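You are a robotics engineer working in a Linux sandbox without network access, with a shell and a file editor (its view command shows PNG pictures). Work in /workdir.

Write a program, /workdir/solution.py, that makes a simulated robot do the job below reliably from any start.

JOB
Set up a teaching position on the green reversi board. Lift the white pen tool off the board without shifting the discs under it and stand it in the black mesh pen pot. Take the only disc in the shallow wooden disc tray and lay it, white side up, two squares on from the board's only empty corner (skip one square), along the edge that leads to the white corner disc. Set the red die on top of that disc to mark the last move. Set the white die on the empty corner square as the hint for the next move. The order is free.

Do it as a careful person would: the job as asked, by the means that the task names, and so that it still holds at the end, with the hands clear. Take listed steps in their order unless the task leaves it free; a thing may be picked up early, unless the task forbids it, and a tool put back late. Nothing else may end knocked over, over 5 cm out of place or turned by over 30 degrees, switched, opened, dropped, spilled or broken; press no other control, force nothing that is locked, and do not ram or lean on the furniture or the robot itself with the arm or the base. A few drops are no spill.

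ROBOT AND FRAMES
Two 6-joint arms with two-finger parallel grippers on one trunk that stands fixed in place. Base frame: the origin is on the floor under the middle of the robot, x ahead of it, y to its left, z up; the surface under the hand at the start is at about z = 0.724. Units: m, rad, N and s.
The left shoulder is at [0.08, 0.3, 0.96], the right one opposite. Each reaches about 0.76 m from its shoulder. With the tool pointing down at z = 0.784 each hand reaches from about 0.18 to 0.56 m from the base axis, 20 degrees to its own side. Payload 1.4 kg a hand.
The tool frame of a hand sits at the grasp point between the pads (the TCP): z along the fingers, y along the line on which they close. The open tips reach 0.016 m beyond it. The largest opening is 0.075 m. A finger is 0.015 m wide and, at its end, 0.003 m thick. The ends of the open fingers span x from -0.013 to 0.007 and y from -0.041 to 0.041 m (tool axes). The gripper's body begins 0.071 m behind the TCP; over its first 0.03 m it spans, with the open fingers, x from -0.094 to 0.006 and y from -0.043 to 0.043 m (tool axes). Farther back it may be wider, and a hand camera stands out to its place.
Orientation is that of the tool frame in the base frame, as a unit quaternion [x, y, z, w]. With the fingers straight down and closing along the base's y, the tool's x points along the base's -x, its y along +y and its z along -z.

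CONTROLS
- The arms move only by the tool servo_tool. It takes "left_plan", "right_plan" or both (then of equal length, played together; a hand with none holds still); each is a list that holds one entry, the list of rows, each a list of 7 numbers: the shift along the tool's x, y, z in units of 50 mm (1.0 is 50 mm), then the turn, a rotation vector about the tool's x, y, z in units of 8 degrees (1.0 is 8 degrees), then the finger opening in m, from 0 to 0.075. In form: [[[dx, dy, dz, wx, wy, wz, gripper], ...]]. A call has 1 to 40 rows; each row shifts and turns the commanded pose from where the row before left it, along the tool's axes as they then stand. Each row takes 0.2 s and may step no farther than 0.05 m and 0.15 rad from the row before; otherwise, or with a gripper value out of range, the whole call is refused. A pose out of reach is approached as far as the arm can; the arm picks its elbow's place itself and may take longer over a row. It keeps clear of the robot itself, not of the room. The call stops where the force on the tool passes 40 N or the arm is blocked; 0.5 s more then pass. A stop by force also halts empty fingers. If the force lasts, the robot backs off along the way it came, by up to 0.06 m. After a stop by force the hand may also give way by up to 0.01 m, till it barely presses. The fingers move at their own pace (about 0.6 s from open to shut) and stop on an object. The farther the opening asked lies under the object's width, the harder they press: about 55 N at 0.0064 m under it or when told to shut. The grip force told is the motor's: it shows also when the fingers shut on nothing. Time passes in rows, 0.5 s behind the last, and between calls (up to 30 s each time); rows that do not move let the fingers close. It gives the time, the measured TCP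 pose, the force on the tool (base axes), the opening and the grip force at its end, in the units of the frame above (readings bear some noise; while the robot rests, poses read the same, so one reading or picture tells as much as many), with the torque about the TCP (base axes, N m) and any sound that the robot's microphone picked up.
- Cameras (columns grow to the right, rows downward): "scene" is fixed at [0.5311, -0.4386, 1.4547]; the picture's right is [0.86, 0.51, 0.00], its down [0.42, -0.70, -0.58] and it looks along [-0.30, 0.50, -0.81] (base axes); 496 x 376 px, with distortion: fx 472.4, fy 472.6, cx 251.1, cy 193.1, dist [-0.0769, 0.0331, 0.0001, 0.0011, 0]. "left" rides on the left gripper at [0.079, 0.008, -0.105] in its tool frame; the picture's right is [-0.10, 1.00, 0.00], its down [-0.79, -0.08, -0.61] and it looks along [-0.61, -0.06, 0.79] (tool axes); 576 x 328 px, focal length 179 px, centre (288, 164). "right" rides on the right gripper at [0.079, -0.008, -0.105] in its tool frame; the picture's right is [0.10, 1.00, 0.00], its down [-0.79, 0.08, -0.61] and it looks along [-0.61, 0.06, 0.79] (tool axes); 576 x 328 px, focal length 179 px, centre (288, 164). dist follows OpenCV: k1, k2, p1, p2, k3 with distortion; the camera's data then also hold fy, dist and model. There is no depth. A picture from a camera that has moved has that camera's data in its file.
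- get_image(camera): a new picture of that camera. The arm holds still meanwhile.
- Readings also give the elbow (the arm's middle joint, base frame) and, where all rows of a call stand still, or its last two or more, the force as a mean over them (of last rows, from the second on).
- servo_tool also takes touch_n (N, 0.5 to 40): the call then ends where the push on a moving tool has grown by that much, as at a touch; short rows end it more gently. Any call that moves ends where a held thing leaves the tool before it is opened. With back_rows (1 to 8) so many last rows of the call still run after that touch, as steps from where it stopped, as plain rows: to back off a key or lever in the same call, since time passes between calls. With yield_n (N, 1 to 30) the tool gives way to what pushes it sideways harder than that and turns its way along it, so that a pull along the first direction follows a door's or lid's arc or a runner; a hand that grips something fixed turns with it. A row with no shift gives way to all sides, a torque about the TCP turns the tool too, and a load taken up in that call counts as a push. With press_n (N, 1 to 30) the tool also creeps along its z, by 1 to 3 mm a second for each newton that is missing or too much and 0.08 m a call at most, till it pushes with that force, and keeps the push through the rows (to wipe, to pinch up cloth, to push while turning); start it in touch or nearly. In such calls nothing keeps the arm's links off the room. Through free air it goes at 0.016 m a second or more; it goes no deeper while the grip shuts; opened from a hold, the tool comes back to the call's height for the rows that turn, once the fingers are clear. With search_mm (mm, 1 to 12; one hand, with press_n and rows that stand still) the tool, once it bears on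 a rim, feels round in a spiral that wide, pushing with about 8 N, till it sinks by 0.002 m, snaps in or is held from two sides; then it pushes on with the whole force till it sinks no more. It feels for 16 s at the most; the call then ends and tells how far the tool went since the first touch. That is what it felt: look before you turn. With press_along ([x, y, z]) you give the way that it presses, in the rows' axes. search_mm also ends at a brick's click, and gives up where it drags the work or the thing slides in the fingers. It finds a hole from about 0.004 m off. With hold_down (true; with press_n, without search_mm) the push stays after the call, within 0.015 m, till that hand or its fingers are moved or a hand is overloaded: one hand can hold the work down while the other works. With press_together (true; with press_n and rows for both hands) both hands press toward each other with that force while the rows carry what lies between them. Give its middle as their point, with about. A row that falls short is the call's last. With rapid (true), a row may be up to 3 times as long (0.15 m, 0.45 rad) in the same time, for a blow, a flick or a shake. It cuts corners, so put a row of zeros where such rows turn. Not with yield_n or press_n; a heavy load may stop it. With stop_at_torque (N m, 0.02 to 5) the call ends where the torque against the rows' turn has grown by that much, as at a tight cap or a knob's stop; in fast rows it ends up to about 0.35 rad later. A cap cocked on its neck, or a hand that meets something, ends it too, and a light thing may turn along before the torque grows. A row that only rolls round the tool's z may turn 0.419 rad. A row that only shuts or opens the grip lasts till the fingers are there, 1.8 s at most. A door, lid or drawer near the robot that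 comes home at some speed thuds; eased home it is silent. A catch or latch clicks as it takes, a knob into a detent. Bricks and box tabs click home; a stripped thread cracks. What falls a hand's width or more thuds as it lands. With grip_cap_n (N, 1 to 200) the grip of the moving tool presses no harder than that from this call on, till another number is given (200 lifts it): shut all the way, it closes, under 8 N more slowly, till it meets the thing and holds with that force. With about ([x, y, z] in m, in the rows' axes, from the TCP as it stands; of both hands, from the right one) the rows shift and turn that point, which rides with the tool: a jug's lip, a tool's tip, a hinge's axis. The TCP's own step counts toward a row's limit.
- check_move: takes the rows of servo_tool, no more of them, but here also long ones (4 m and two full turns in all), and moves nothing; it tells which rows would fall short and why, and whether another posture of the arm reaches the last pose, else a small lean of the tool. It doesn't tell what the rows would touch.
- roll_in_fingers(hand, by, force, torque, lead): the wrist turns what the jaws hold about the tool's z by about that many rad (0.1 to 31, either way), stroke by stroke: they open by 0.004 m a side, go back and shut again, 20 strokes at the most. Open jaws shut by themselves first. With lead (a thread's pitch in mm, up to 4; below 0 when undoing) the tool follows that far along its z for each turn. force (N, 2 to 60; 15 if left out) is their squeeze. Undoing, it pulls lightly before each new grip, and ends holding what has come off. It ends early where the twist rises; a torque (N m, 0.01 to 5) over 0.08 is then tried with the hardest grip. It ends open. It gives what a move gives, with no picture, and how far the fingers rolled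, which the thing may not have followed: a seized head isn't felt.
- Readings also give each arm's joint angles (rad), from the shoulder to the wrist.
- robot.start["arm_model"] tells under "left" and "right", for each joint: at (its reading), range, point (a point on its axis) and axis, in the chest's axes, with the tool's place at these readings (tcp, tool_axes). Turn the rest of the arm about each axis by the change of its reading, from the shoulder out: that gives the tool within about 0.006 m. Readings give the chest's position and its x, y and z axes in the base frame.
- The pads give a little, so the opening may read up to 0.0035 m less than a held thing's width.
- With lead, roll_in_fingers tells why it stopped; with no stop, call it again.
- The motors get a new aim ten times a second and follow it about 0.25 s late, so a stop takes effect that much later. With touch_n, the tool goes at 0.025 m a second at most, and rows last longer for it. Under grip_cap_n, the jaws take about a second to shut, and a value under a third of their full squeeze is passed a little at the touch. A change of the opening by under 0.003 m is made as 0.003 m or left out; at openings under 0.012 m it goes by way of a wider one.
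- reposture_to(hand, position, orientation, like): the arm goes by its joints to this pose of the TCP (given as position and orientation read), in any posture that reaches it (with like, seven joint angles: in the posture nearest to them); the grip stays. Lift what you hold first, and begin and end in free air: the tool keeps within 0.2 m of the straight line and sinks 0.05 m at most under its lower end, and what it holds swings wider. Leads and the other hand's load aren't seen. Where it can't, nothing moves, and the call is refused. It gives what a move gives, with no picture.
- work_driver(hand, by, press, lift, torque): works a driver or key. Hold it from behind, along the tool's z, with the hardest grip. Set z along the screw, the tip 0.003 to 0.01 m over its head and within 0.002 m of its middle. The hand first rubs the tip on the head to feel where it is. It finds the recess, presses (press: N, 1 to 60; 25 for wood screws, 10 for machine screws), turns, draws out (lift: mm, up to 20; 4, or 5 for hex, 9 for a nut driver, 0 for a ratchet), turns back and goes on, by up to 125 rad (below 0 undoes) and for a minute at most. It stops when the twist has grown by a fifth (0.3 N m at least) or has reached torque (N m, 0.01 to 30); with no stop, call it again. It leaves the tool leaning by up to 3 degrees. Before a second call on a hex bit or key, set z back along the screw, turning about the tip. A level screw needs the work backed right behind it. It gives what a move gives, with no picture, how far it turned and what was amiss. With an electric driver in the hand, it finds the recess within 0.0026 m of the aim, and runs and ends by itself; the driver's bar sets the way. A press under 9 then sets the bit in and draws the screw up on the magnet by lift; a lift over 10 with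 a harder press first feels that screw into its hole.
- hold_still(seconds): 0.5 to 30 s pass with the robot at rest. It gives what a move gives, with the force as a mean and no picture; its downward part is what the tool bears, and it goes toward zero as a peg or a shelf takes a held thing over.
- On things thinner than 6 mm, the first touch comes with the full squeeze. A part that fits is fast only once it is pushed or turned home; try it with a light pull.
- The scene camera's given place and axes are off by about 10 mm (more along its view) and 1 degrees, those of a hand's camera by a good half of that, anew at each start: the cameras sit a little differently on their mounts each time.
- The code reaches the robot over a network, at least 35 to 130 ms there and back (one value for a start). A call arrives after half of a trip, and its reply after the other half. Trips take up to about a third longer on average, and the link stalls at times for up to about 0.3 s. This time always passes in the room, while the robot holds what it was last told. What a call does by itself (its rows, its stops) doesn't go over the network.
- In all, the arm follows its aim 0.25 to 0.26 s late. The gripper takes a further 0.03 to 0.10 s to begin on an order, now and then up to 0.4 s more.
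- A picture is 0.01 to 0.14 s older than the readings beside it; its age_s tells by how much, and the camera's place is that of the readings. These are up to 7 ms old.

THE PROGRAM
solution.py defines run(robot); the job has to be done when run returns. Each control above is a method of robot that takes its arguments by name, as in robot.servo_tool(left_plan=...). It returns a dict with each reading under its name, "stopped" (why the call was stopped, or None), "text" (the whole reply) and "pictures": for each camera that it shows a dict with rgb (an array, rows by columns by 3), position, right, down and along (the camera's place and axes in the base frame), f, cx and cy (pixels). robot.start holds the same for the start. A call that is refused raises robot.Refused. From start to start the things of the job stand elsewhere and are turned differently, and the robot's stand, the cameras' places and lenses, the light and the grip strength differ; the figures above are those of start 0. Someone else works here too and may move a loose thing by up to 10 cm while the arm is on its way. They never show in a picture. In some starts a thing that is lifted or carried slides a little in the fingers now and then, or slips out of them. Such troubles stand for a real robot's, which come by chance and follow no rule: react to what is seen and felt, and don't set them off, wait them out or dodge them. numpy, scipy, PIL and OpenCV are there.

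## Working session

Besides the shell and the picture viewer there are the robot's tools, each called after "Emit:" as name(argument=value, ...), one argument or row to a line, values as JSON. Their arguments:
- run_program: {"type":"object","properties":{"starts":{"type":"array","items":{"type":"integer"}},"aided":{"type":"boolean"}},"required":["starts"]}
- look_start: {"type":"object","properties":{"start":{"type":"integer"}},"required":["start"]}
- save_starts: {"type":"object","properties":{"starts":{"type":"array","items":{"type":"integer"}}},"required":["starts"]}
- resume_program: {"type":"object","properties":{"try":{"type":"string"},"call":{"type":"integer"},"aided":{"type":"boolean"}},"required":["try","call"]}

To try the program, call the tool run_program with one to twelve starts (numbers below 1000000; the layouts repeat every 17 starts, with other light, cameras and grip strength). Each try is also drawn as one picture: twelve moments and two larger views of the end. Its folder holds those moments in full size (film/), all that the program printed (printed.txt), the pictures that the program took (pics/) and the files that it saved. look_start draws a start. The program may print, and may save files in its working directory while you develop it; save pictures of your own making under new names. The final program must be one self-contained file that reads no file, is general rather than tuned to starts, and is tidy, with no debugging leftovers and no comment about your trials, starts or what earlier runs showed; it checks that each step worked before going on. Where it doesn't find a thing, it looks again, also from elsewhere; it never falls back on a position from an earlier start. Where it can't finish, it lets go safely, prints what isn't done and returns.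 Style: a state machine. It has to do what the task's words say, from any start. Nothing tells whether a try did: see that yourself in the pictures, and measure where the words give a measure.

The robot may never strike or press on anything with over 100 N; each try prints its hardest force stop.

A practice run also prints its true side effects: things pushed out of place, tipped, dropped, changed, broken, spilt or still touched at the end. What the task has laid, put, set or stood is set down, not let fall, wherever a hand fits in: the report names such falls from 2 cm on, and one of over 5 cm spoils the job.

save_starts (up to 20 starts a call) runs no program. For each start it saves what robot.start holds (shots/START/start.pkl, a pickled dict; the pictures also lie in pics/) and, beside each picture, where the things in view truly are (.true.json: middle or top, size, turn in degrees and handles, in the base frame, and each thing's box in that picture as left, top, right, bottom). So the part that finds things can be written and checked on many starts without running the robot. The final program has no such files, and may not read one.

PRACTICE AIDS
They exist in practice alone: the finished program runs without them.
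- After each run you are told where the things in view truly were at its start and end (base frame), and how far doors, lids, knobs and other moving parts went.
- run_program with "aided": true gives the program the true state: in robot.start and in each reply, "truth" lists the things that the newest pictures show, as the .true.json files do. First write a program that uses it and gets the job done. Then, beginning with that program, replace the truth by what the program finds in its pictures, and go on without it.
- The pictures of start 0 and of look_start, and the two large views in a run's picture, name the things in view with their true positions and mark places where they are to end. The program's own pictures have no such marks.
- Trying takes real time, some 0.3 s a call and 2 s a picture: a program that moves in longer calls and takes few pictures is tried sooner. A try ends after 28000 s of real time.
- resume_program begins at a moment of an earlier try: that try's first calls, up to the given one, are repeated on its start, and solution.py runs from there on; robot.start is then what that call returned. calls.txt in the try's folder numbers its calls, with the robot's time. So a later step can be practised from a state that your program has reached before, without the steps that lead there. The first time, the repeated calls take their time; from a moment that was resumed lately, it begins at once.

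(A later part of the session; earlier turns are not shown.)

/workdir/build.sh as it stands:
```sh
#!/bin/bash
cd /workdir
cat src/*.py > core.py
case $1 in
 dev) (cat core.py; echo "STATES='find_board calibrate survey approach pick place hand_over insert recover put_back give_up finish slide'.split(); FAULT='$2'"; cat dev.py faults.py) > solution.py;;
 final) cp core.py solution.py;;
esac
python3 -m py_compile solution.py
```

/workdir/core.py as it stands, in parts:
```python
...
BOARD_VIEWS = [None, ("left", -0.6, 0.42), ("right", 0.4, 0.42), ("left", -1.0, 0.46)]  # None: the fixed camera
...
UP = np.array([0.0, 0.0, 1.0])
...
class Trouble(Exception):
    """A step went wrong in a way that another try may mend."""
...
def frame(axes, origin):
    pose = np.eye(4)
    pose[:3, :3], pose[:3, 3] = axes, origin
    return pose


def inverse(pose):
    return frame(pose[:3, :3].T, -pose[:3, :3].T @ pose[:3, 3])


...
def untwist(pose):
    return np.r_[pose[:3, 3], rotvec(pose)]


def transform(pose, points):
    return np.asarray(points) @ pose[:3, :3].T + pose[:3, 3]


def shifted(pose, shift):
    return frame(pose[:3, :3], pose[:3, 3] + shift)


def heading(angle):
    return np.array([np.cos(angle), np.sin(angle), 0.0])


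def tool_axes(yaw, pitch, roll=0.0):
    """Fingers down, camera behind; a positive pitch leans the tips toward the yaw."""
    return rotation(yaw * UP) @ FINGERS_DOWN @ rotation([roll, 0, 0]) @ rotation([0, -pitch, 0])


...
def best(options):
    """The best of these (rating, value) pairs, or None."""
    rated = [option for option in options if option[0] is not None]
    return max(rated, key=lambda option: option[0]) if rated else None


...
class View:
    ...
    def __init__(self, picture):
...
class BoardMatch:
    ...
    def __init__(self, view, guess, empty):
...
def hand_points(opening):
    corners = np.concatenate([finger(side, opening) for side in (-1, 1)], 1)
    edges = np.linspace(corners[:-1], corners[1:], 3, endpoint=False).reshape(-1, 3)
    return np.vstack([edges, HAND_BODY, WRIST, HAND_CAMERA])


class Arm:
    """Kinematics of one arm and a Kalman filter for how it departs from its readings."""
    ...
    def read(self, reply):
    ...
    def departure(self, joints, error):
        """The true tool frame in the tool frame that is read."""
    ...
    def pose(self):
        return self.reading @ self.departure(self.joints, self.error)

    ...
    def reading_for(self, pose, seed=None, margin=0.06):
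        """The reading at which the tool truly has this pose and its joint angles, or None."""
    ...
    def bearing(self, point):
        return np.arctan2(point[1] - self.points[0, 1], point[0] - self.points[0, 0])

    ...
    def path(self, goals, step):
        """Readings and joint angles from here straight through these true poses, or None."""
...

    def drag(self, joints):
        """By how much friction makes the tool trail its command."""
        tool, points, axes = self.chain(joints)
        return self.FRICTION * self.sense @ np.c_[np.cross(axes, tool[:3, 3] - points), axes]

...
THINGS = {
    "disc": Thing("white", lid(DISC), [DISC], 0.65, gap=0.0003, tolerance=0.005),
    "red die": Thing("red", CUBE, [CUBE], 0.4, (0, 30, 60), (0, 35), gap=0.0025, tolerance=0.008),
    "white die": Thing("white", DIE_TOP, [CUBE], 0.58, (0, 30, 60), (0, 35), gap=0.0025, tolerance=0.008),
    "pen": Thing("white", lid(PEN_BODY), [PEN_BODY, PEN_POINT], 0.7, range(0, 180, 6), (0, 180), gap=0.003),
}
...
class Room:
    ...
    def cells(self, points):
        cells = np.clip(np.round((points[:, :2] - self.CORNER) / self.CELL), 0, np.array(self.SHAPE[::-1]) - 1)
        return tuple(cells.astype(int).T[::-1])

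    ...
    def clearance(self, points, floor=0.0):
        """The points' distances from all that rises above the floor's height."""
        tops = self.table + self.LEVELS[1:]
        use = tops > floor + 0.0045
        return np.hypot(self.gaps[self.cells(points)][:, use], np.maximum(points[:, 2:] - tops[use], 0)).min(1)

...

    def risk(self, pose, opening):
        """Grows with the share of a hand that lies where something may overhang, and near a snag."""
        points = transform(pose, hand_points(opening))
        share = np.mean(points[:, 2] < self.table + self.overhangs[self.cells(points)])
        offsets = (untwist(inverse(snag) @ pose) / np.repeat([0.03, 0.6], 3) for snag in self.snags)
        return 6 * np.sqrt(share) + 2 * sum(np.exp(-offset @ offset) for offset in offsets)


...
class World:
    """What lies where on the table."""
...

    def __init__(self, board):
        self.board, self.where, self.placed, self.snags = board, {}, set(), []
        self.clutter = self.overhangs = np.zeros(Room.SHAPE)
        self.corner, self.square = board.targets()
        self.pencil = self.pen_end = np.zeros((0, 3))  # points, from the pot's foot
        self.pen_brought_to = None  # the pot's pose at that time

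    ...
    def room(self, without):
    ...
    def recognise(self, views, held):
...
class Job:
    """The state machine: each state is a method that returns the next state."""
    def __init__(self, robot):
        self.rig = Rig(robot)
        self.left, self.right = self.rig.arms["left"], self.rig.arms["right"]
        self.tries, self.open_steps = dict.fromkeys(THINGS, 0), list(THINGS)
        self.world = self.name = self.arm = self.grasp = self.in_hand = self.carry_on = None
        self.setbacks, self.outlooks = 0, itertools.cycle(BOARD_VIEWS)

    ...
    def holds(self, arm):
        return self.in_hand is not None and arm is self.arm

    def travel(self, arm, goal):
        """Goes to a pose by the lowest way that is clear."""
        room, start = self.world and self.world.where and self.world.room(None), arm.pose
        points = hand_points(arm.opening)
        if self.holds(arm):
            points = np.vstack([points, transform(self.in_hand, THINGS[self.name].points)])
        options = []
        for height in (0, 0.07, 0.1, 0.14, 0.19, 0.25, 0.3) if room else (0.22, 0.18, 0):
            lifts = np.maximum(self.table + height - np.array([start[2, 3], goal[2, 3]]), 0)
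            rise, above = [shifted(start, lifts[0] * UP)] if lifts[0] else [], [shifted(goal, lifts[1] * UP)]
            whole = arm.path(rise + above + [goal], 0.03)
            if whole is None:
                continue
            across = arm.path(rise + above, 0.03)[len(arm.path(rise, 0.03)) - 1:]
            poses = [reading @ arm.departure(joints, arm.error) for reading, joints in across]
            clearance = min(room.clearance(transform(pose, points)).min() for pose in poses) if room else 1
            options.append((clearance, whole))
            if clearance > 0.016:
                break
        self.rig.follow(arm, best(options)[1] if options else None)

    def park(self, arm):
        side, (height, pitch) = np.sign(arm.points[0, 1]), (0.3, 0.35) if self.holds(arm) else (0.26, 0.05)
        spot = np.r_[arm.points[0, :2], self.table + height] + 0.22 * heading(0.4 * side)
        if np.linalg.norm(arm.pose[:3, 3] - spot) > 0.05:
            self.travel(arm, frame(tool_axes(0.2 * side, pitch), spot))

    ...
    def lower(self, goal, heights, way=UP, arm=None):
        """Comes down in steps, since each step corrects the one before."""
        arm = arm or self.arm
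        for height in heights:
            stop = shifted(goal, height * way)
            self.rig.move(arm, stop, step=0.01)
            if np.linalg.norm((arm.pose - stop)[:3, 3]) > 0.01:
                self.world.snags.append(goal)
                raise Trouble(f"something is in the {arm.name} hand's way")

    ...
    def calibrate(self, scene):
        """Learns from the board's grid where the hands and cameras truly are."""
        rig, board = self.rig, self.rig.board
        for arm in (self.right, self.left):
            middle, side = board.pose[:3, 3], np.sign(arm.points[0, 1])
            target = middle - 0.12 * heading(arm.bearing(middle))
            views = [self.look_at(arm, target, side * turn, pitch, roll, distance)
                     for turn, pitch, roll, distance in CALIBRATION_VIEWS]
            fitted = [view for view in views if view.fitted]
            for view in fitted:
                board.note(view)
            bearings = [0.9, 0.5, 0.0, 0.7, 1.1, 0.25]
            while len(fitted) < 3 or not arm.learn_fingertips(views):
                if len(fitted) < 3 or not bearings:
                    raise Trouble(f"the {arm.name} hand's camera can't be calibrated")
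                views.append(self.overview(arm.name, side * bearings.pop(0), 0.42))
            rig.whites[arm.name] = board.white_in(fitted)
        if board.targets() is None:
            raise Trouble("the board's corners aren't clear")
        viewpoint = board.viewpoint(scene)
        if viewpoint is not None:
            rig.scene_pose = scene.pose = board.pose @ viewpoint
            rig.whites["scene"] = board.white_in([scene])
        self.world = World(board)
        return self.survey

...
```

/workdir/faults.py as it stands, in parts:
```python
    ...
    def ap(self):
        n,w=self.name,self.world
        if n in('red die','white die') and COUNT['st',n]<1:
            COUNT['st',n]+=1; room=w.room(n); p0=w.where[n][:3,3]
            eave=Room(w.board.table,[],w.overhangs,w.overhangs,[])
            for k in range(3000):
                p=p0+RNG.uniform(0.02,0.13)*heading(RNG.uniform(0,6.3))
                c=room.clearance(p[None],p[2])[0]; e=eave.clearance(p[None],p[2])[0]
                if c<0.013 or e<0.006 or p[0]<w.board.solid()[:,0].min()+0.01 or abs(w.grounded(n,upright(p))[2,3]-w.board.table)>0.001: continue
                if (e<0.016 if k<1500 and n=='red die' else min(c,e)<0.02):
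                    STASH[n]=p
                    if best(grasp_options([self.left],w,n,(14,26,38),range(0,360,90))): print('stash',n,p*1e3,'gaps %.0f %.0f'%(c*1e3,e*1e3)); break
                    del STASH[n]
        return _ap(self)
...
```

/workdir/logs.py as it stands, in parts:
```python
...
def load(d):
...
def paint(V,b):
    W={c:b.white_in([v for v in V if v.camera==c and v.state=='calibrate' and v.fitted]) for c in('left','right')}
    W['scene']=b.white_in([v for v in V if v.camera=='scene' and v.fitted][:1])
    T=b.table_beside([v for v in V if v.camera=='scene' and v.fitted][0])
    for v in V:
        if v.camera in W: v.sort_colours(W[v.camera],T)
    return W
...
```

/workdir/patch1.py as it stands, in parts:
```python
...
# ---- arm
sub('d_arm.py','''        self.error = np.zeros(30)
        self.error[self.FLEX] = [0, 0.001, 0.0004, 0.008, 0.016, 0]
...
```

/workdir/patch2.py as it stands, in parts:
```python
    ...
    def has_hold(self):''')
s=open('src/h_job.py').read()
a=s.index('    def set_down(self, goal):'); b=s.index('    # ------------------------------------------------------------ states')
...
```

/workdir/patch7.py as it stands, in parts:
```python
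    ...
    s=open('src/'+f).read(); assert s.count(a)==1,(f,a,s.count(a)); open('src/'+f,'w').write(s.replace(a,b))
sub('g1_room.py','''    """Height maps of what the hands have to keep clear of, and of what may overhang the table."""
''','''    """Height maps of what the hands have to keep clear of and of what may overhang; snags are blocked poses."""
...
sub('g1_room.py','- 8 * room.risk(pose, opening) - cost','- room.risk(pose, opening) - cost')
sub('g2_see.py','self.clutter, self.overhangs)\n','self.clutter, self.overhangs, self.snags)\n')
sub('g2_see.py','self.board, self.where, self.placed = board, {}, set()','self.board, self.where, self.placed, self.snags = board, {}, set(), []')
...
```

View /workdir/v/m.png

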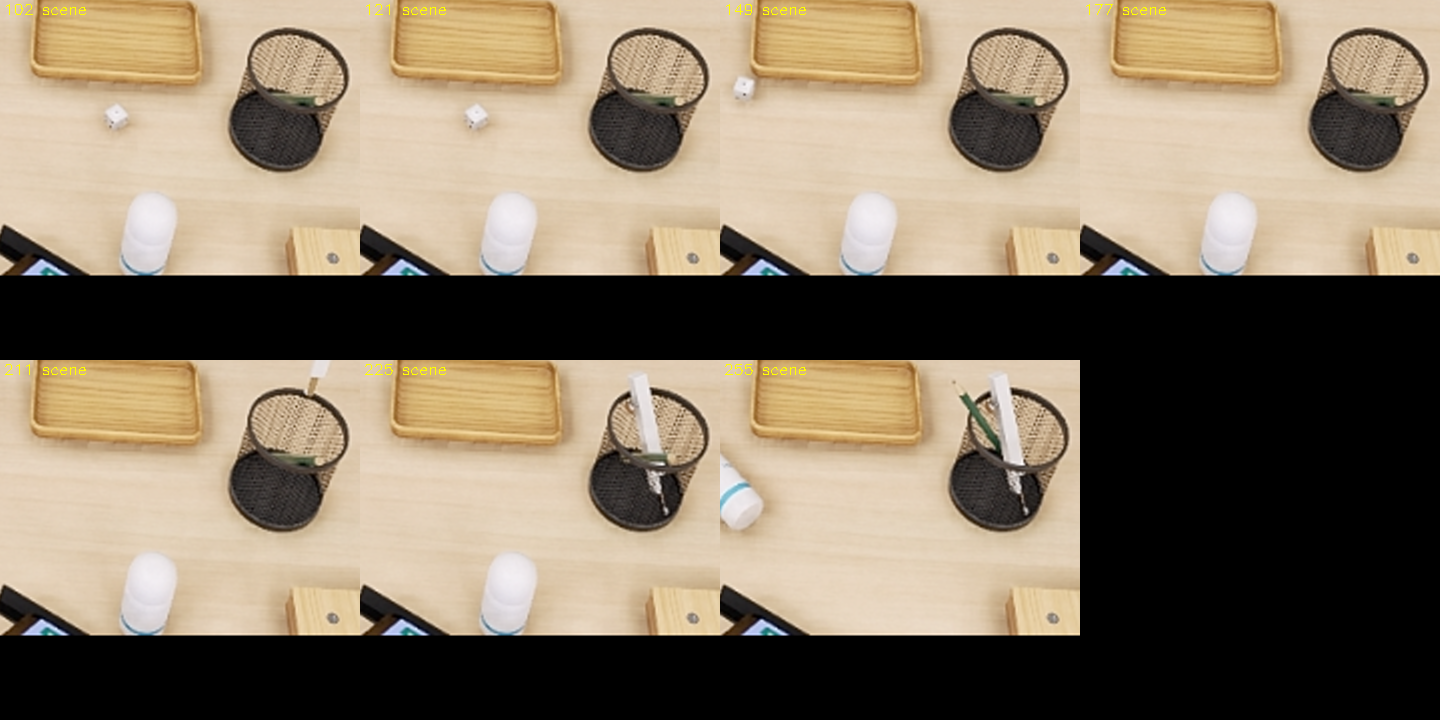

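```bash
cd /workdir; awk '/\[231\]/{p=1} /\[250\]/{p=0} p' runs/025_start1022/trace.txt | cut -c1-230 | grep -v "look scene"; cat > an63.py <<'EOF'
from logs import *
import core
V,b,A=load('runs/025_start1022'); paint(V,b)
for v in V:
    if 232<v.call<248: T=v.tools['left'][0]; print(v.call,T[:3,3]*1e3,'z',T[:3,2]*100,'x',T[:3,0]*100, v.name)
EOF
python3 an63.py
```

```text
   [231] look left fit True
   [231] recognise 4 tray e[1.2 1.1 0. ] pot e[3.4 0.3 0. ] bottle [553.3 170.6 714.9] red die e[2.  0.5 0. ] pen ? disc e[ 0.2 -0.8  0. ] white die e[ 0.2 -0.2  0. ] end 0.73 off [0.2, 317.6, 0.3]
== approach red die cpu 42 call 231
   [232] t459 left 19 rows to [579.2 225.7 782.2] err [2.1 3.2 3.6] F [0.1 0.1 1.2] open 41.6
   [234] look left fit False true in tool [27.7 11.9 46.5] tilt 0
   [234] fit red die q 0.87 moved [ 3.6  1.4 -6.5]
   [235] t462 left 3 rows to [578.9 224.6 763. ] err [0.6 1.4 0.8] F [-7.5 -1.1  0.1] open 31.6
   [236] look left fit False true in tool [20.2  7.5 35.1] tilt 0
   [236] fit red die q 0.88 moved [-0.1 -0.3 -4.5]
== pick red die cpu 48 call 236
   [237] t464 left 3 rows to [578.2 224.8 749.7] err [-0.4  1.2  0.3] F [-8.5  0.1  1.3] open 31.6
   [238] t465 left 1 rows to [577.8 220.1 741.6] err [-0.3 -2.  -0.8] F [-7.4 -1.4  1.3] open 31.6
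   [239] t466 left 1 rows to [579.1 220.3 739.5] err [1.1 0.1 1. ] F [-6.2  0.   1.1] open 31.6
   [240] t468 left 1 rows to [578.6 220.5 737.8] err [ 0.3 -0.1 -0.6] F [-9.6 -0.2  0.7] open 31.6
   [243] t472 left 6 rows to [576.7 222.1 773.1] err [-1.5  0.4 -4.9] F [-1.4 -0.9 -1.4] open 15.2
== place red die cpu 48 call 243
   [244] t478 left 23 rows to [397.9 -35.  812.9] err [1.5 0.  2. ] F [ 1.9 -2.   0.3] open 15.2
   [245] look left fit True true in tool [ 4.8  0.3 16.4] tilt 2 held [ 6.4  0.  17.2]
   [246] t480 left 3 rows to [394.7 -38.1 791.5] err [-0.1 -1.   2.2] F [1.  0.8 1.9] open 15.2
   [247] look left fit True true in tool [ 4.5  0.  16.6] tilt 3 held [ 6.4  0.  17.2]
   [248] t482 left 2 rows to [394.1 -37.8 778.2] err [ 1.   0.5 -0.5] F [ 0.2 -0.6  1.2] open 15.2
   [249] t483 left 1 rows to [392.4 -37.4 773.3] err [-1.3  0.3 -0.4] F [ 0.9 -1.1  2.5] open 15.2
234 [576.6 224.7 777.8] z [ 16.7 -62.7 -76.1] x [-58.7  55.7 -58.8] red die
236 [578.1 224.3 763.5] z [ 10.4 -64.5 -75.7] x [-52.6  61.  -59.3] red die
245 [397.3 -35.1 812.8] z [ 43.6 -43.3 -78.9] x [-55.3  56.3 -61.4] red die
247 [394.3 -38.4 791.7] z [ 43.7 -44.3 -78.3] x [-55.   55.7 -62.2] red die
```

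```bash
cd /workdir; cat > an63.py <<'EOF'
from logs import *
import core
V,b,A=load('runs/025_start1022'); paint(V,b)
def get(c): return [v for v in V if v.call==c][0]
w=World(b); w.recognise([v for v in V if 26<v.call<=38],None); w.pen_brought_to=w.where['pot']; w.recognise([v for v in V if 224<v.call<=231],None)
arm=Arm.__new__(Arm); arm.__dict__.update(A['left'])
start=shifted(get(236).tools['left'][0],[0,0,0.012]); goal=get(245).tools['left'][0]
arm.reading,arm.joints=arm.reading_for(start,arm.home); print('joints',arm.joints*100,'limits',arm.limits.T*100)
w.where.pop('red die'); room=w.room(None); points=hand_points(0.016); table=b.table
for height in (0, 0.07, 0.1, 0.14, 0.19, 0.25, 0.3):
    lifts = np.maximum(table + height - np.array([start[2, 3], goal[2, 3]]), 0)
    rise, above = [shifted(start, lifts[0] * UP)] if lifts[0] else [], [shifted(goal, lifts[1] * UP)]
    whole = arm.path(rise + above + [goal], 0.03)
    if whole is None: print(height,None); continue
    across = arm.path(rise + above, 0.03)[len(arm.path(rise, 0.03)) - 1:]
    poses = [reading @ arm.departure(joints, arm.error) for reading, joints in across]
    print(height,len(whole),np.array([room.clearance(transform(pose, points)).min() for pose in poses])*1e3)
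EOF
python3 an63.py
```

```text
joints [  0.2 118.8  81.4  96.5  88.4 -94.8] limits [[-258.3 -153.6    3.5 -153.6    3.5 -205.9]
 [ 301.9  205.9  305.4  153.6  310.7  205.9]]
0 22 [19.8  6.   0.   0.   0.   0.   0.   9.  16.8 26.7 36.6 45.8 57.8 56.9 50.8 44.2 42.5 43.8 45.7 47.5 49.4]
0.07 23 [21.6  6.   0.   0.   0.   0.   0.  11.4 20.4 28.  37.8 47.2 58.9 59.5 53.  46.4 44.4 45.3 46.6 48.  49.4]
0.1 24 [21.6  6.   0.   0.   0.   0.   6.6 19.7 30.6 37.5 45.3 54.4 64.3 68.8 61.5 54.9 52.  51.6 51.5 51.5 51.5]
0.14 28 [30.9 21.  12.8  9.   6.6  0.  10.9 29.5 43.9 55.2 69.2 70.7 78.  86.4 97.6 95.8 93.  91.7 91.5 91.5 91.5 91.5]
0.19 None
0.25 None
0.3 None
```

```bash
cd /workdir; cat > patch8.py <<'EOF'
def sub(f,a,b):
    s=open('src/'+f).read(); assert s.count(a)==1,(f,a,s.count(a)); open('src/'+f,'w').write(s.replace(a,b))
sub('d_arm.py','''    def drag(self, joints):
''','''    def climb(self, pose, height):
        """The poses that lead up to a height: straight up while the reach lasts, then toward the shoulder."""
        lift, back = (height - pose[2, 3]) * UP, -heading(self.bearing(pose[:3, 3]))
        if lift[2] <= 0:
            return []
        straight = [shifted(pose, share * lift) for share in (1, 0.8, 0.6, 0.4, 0.2)]
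        slanted = [shifted(pose, lift + draw * back) for draw in np.arange(0.02, 0.15, 0.02)]
        bend, top = (next(filter(self.reading_for, way), pose) for way in (straight, slanted))
        return [bend] if bend is straight[0] else [bend, top]

    def drag(self, joints):
''')
sub('g1_room.py','''    def risk(self, pose, opening):
        """Grows with the share of a hand that lies where something may overhang, and near a snag."""
        points = transform(pose, hand_points(opening))
        share = np.mean(points[:, 2] < self.table + self.overhangs[self.cells(points)])
        offsets = (untwist(inverse(snag) @ pose) / np.repeat([0.03, 0.6], 3) for snag in self.snags)
''','''    def overhung(self, points):
        """The share of these points that lies where something may overhang."""
        return np.mean(points[:, 2] < self.table + self.overhangs[self.cells(points)])

    def risk(self, pose, opening):
        share = self.overhung(transform(pose, hand_points(opening)))
        offsets = (untwist(inverse(snag) @ pose) / np.repeat([0.06, 0.6], 3) for snag in self.snags)
''')
s=open('src/h_job.py').read()
a=s.index('    def travel(self'); b=s.index('    def park(self')
s=s[:a]+'''    def travel(self, arm, goal, least=0.003):
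        """Goes to a pose by the lowest way that is well clear, else by the best that has the least clearance."""
        room, points, options = self.world and self.world.where and self.world.room(None), hand_points(arm.opening), []
        if self.holds(arm):
            points = np.vstack([points, transform(self.in_hand, THINGS[self.name].points)])
        for height in self.table + np.array((0, 0.07, 0.1, 0.14, 0.19, 0.25, 0.3) if room else (0.22, 0.18, 0)):
            rise, descent = arm.climb(arm.pose, height), arm.climb(goal, height)[::-1] or [goal]
            whole = arm.path(rise + descent + [goal], 0.03)
            if whole is None:
                continue
            across = arm.path(rise + descent, 0.03)[len(arm.path(rise[:1], 0.03)) - 1:]
            swept = np.vstack([transform(reading @ arm.departure(joints, arm.error), points)
                               for reading, joints in across])
            clearance, overhung = (room.clearance(swept).min(), room.overhung(swept)) if room else (1, 0)
            if clearance > 0.016 and not overhung:
                return self.rig.follow(arm, whole)
            if clearance >= least:
                options.append((min(clearance, 0.016) - overhung + 0.001 * height, whole))
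        if not options:
            self.snags.append(goal)
            raise Trouble(f"the {arm.name} hand has no clear way")
        return self.rig.follow(arm, best(options)[1])

'''+s[b:]
s=s.replace('self.travel(arm, frame(tool_axes(0.2 * side, pitch), spot))','self.travel(arm, frame(tool_axes(0.2 * side, pitch), spot), least=0)')
s=s.replace('self.world.snags.append(goal)','self.snags.append(goal)')
s=s.replace('self.setbacks, self.outlooks = 0, itertools.cycle(BOARD_VIEWS)','self.setbacks, self.snags, self.outlooks = 0, [], itertools.cycle(BOARD_VIEWS)')
s=s.replace('self.world = World(board)','self.world = World(board, self.snags)')
open('src/h_job.py','w').write(s)
sub('g2_see.py','def __init__(self, board):','def __init__(self, board, snags=()):')
sub('g2_see.py','self.board, self.where, self.placed, self.snags = board, {}, set(), []','self.board, self.snags, self.where, self.placed = board, snags, {}, set()')
EOF
python3 patch8.py; ./build.sh dev stash; cat > an64.py <<'EOF'
from logs import *
import core
V,b,A=load('runs/025_start1022'); paint(V,b)
def get(c): return [v for v in V if v.call==c][0]
w=World(b); w.recognise([v for v in V if 26<v.call<=38],None); w.pen_brought_to=w.where['pot']; w.recognise([v for v in V if 224<v.call<=231],None)
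arm=Arm.__new__(Arm); arm.__dict__.update(A['left'])
start=shifted(get(236).tools['left'][0],[0,0,0.012]); goal=get(245).tools['left'][0]
arm.reading,arm.joints=arm.reading_for(start,arm.home); arm.opening=0.016
w.where.pop('red die'); room=w.room(None); points=hand_points(0.016)
class R:
    board=b
    def follow(s,arm,path):
        P=[r@arm.departure(j,arm.error) for r,j in path]
        print(len(path),np.array([room.clearance(transform(p,points)).min() for p in P])*1e3); print(np.array([p[:3,3] for p in P]).T*1e3)
j=Job.__new__(Job); j.rig=R(); j.world=w; j.in_hand=None; j.snags=[]
t=time.time(); j.travel(arm,goal); print(time.time()-t)
EOF
python3 an64.py
```

```text
36 [ 19.8  19.8  19.8  19.8  22.8  26.6  36.3  41.1  44.6  49.1  54.1  61.7  55.9  51.6  48.4  47.5  51.9  58.4  68.9  79.7  94.6 102.6 105.4 113.  120.9 128.7 139.8 141.7 141.5 141.4 141.4 141.4 118.4  95.3  72.3  49.2]
[[577.8 577.7 577.7 577.7 577.7 577.7 577.7 577.8 572.8 567.9 562.9 558.  549.6 541.3 533.  524.8 516.5 508.3 500.2 492.1 484.  476.  468.  460.  452.1 444.2 436.3 428.5 420.7 412.9 405.2 397.4 397.4 397.4 397.4 397.4]
 [223.9 223.9 223.9 223.9 223.9 223.9 223.9 223.9 224.6 225.3 226.1 226.8 213.7 200.5 187.5 174.4 161.4 148.3 135.3 122.3 109.3  96.4  83.4  70.4  57.4  44.4  31.4  18.3   5.3  -7.8 -20.9 -34.1 -34.3 -34.5 -34.8 -35. ]
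 [775.1 790.  804.8 819.6 834.4 849.3 864.1 879.  885.5 891.9 898.4 904.9 905.1 905.2 905.4 905.5 905.5 905.6 905.6 905.7 905.7 905.7 905.6 905.6 905.6 905.5 905.4 905.4 905.3 905.2 905.1 905.  882.  858.9 835.9 812.8]]
0.26460814476013184
```

```bash
cd /workdir; python3 - <<'EOF'
s=open('src/h_job.py').read()
s=s.replace('else by the best that has the least clearance."""','else by the best one with at least that clearance."""')
open('src/h_job.py','w').write(s)
s=open('faults.py').read()
s=s.replace("if (e<0.016 if k<1500 and n=='red die' else min(c,e)<0.02):","far=p[0]>w.where['bottle'][0,3]-0.04 if 'bottle' in w.where else True\n                if (far and min(c,e)<0.04 if k<1500 else min(c,e)<0.02):")
s=s.replace("RNG.uniform(0.02,0.13)","RNG.uniform(0.02,0.15)")
open('faults.py','w').write(s)
EOF
./build.sh dev stash; awk 'length>120' core.py
```

```text
(no output)
```

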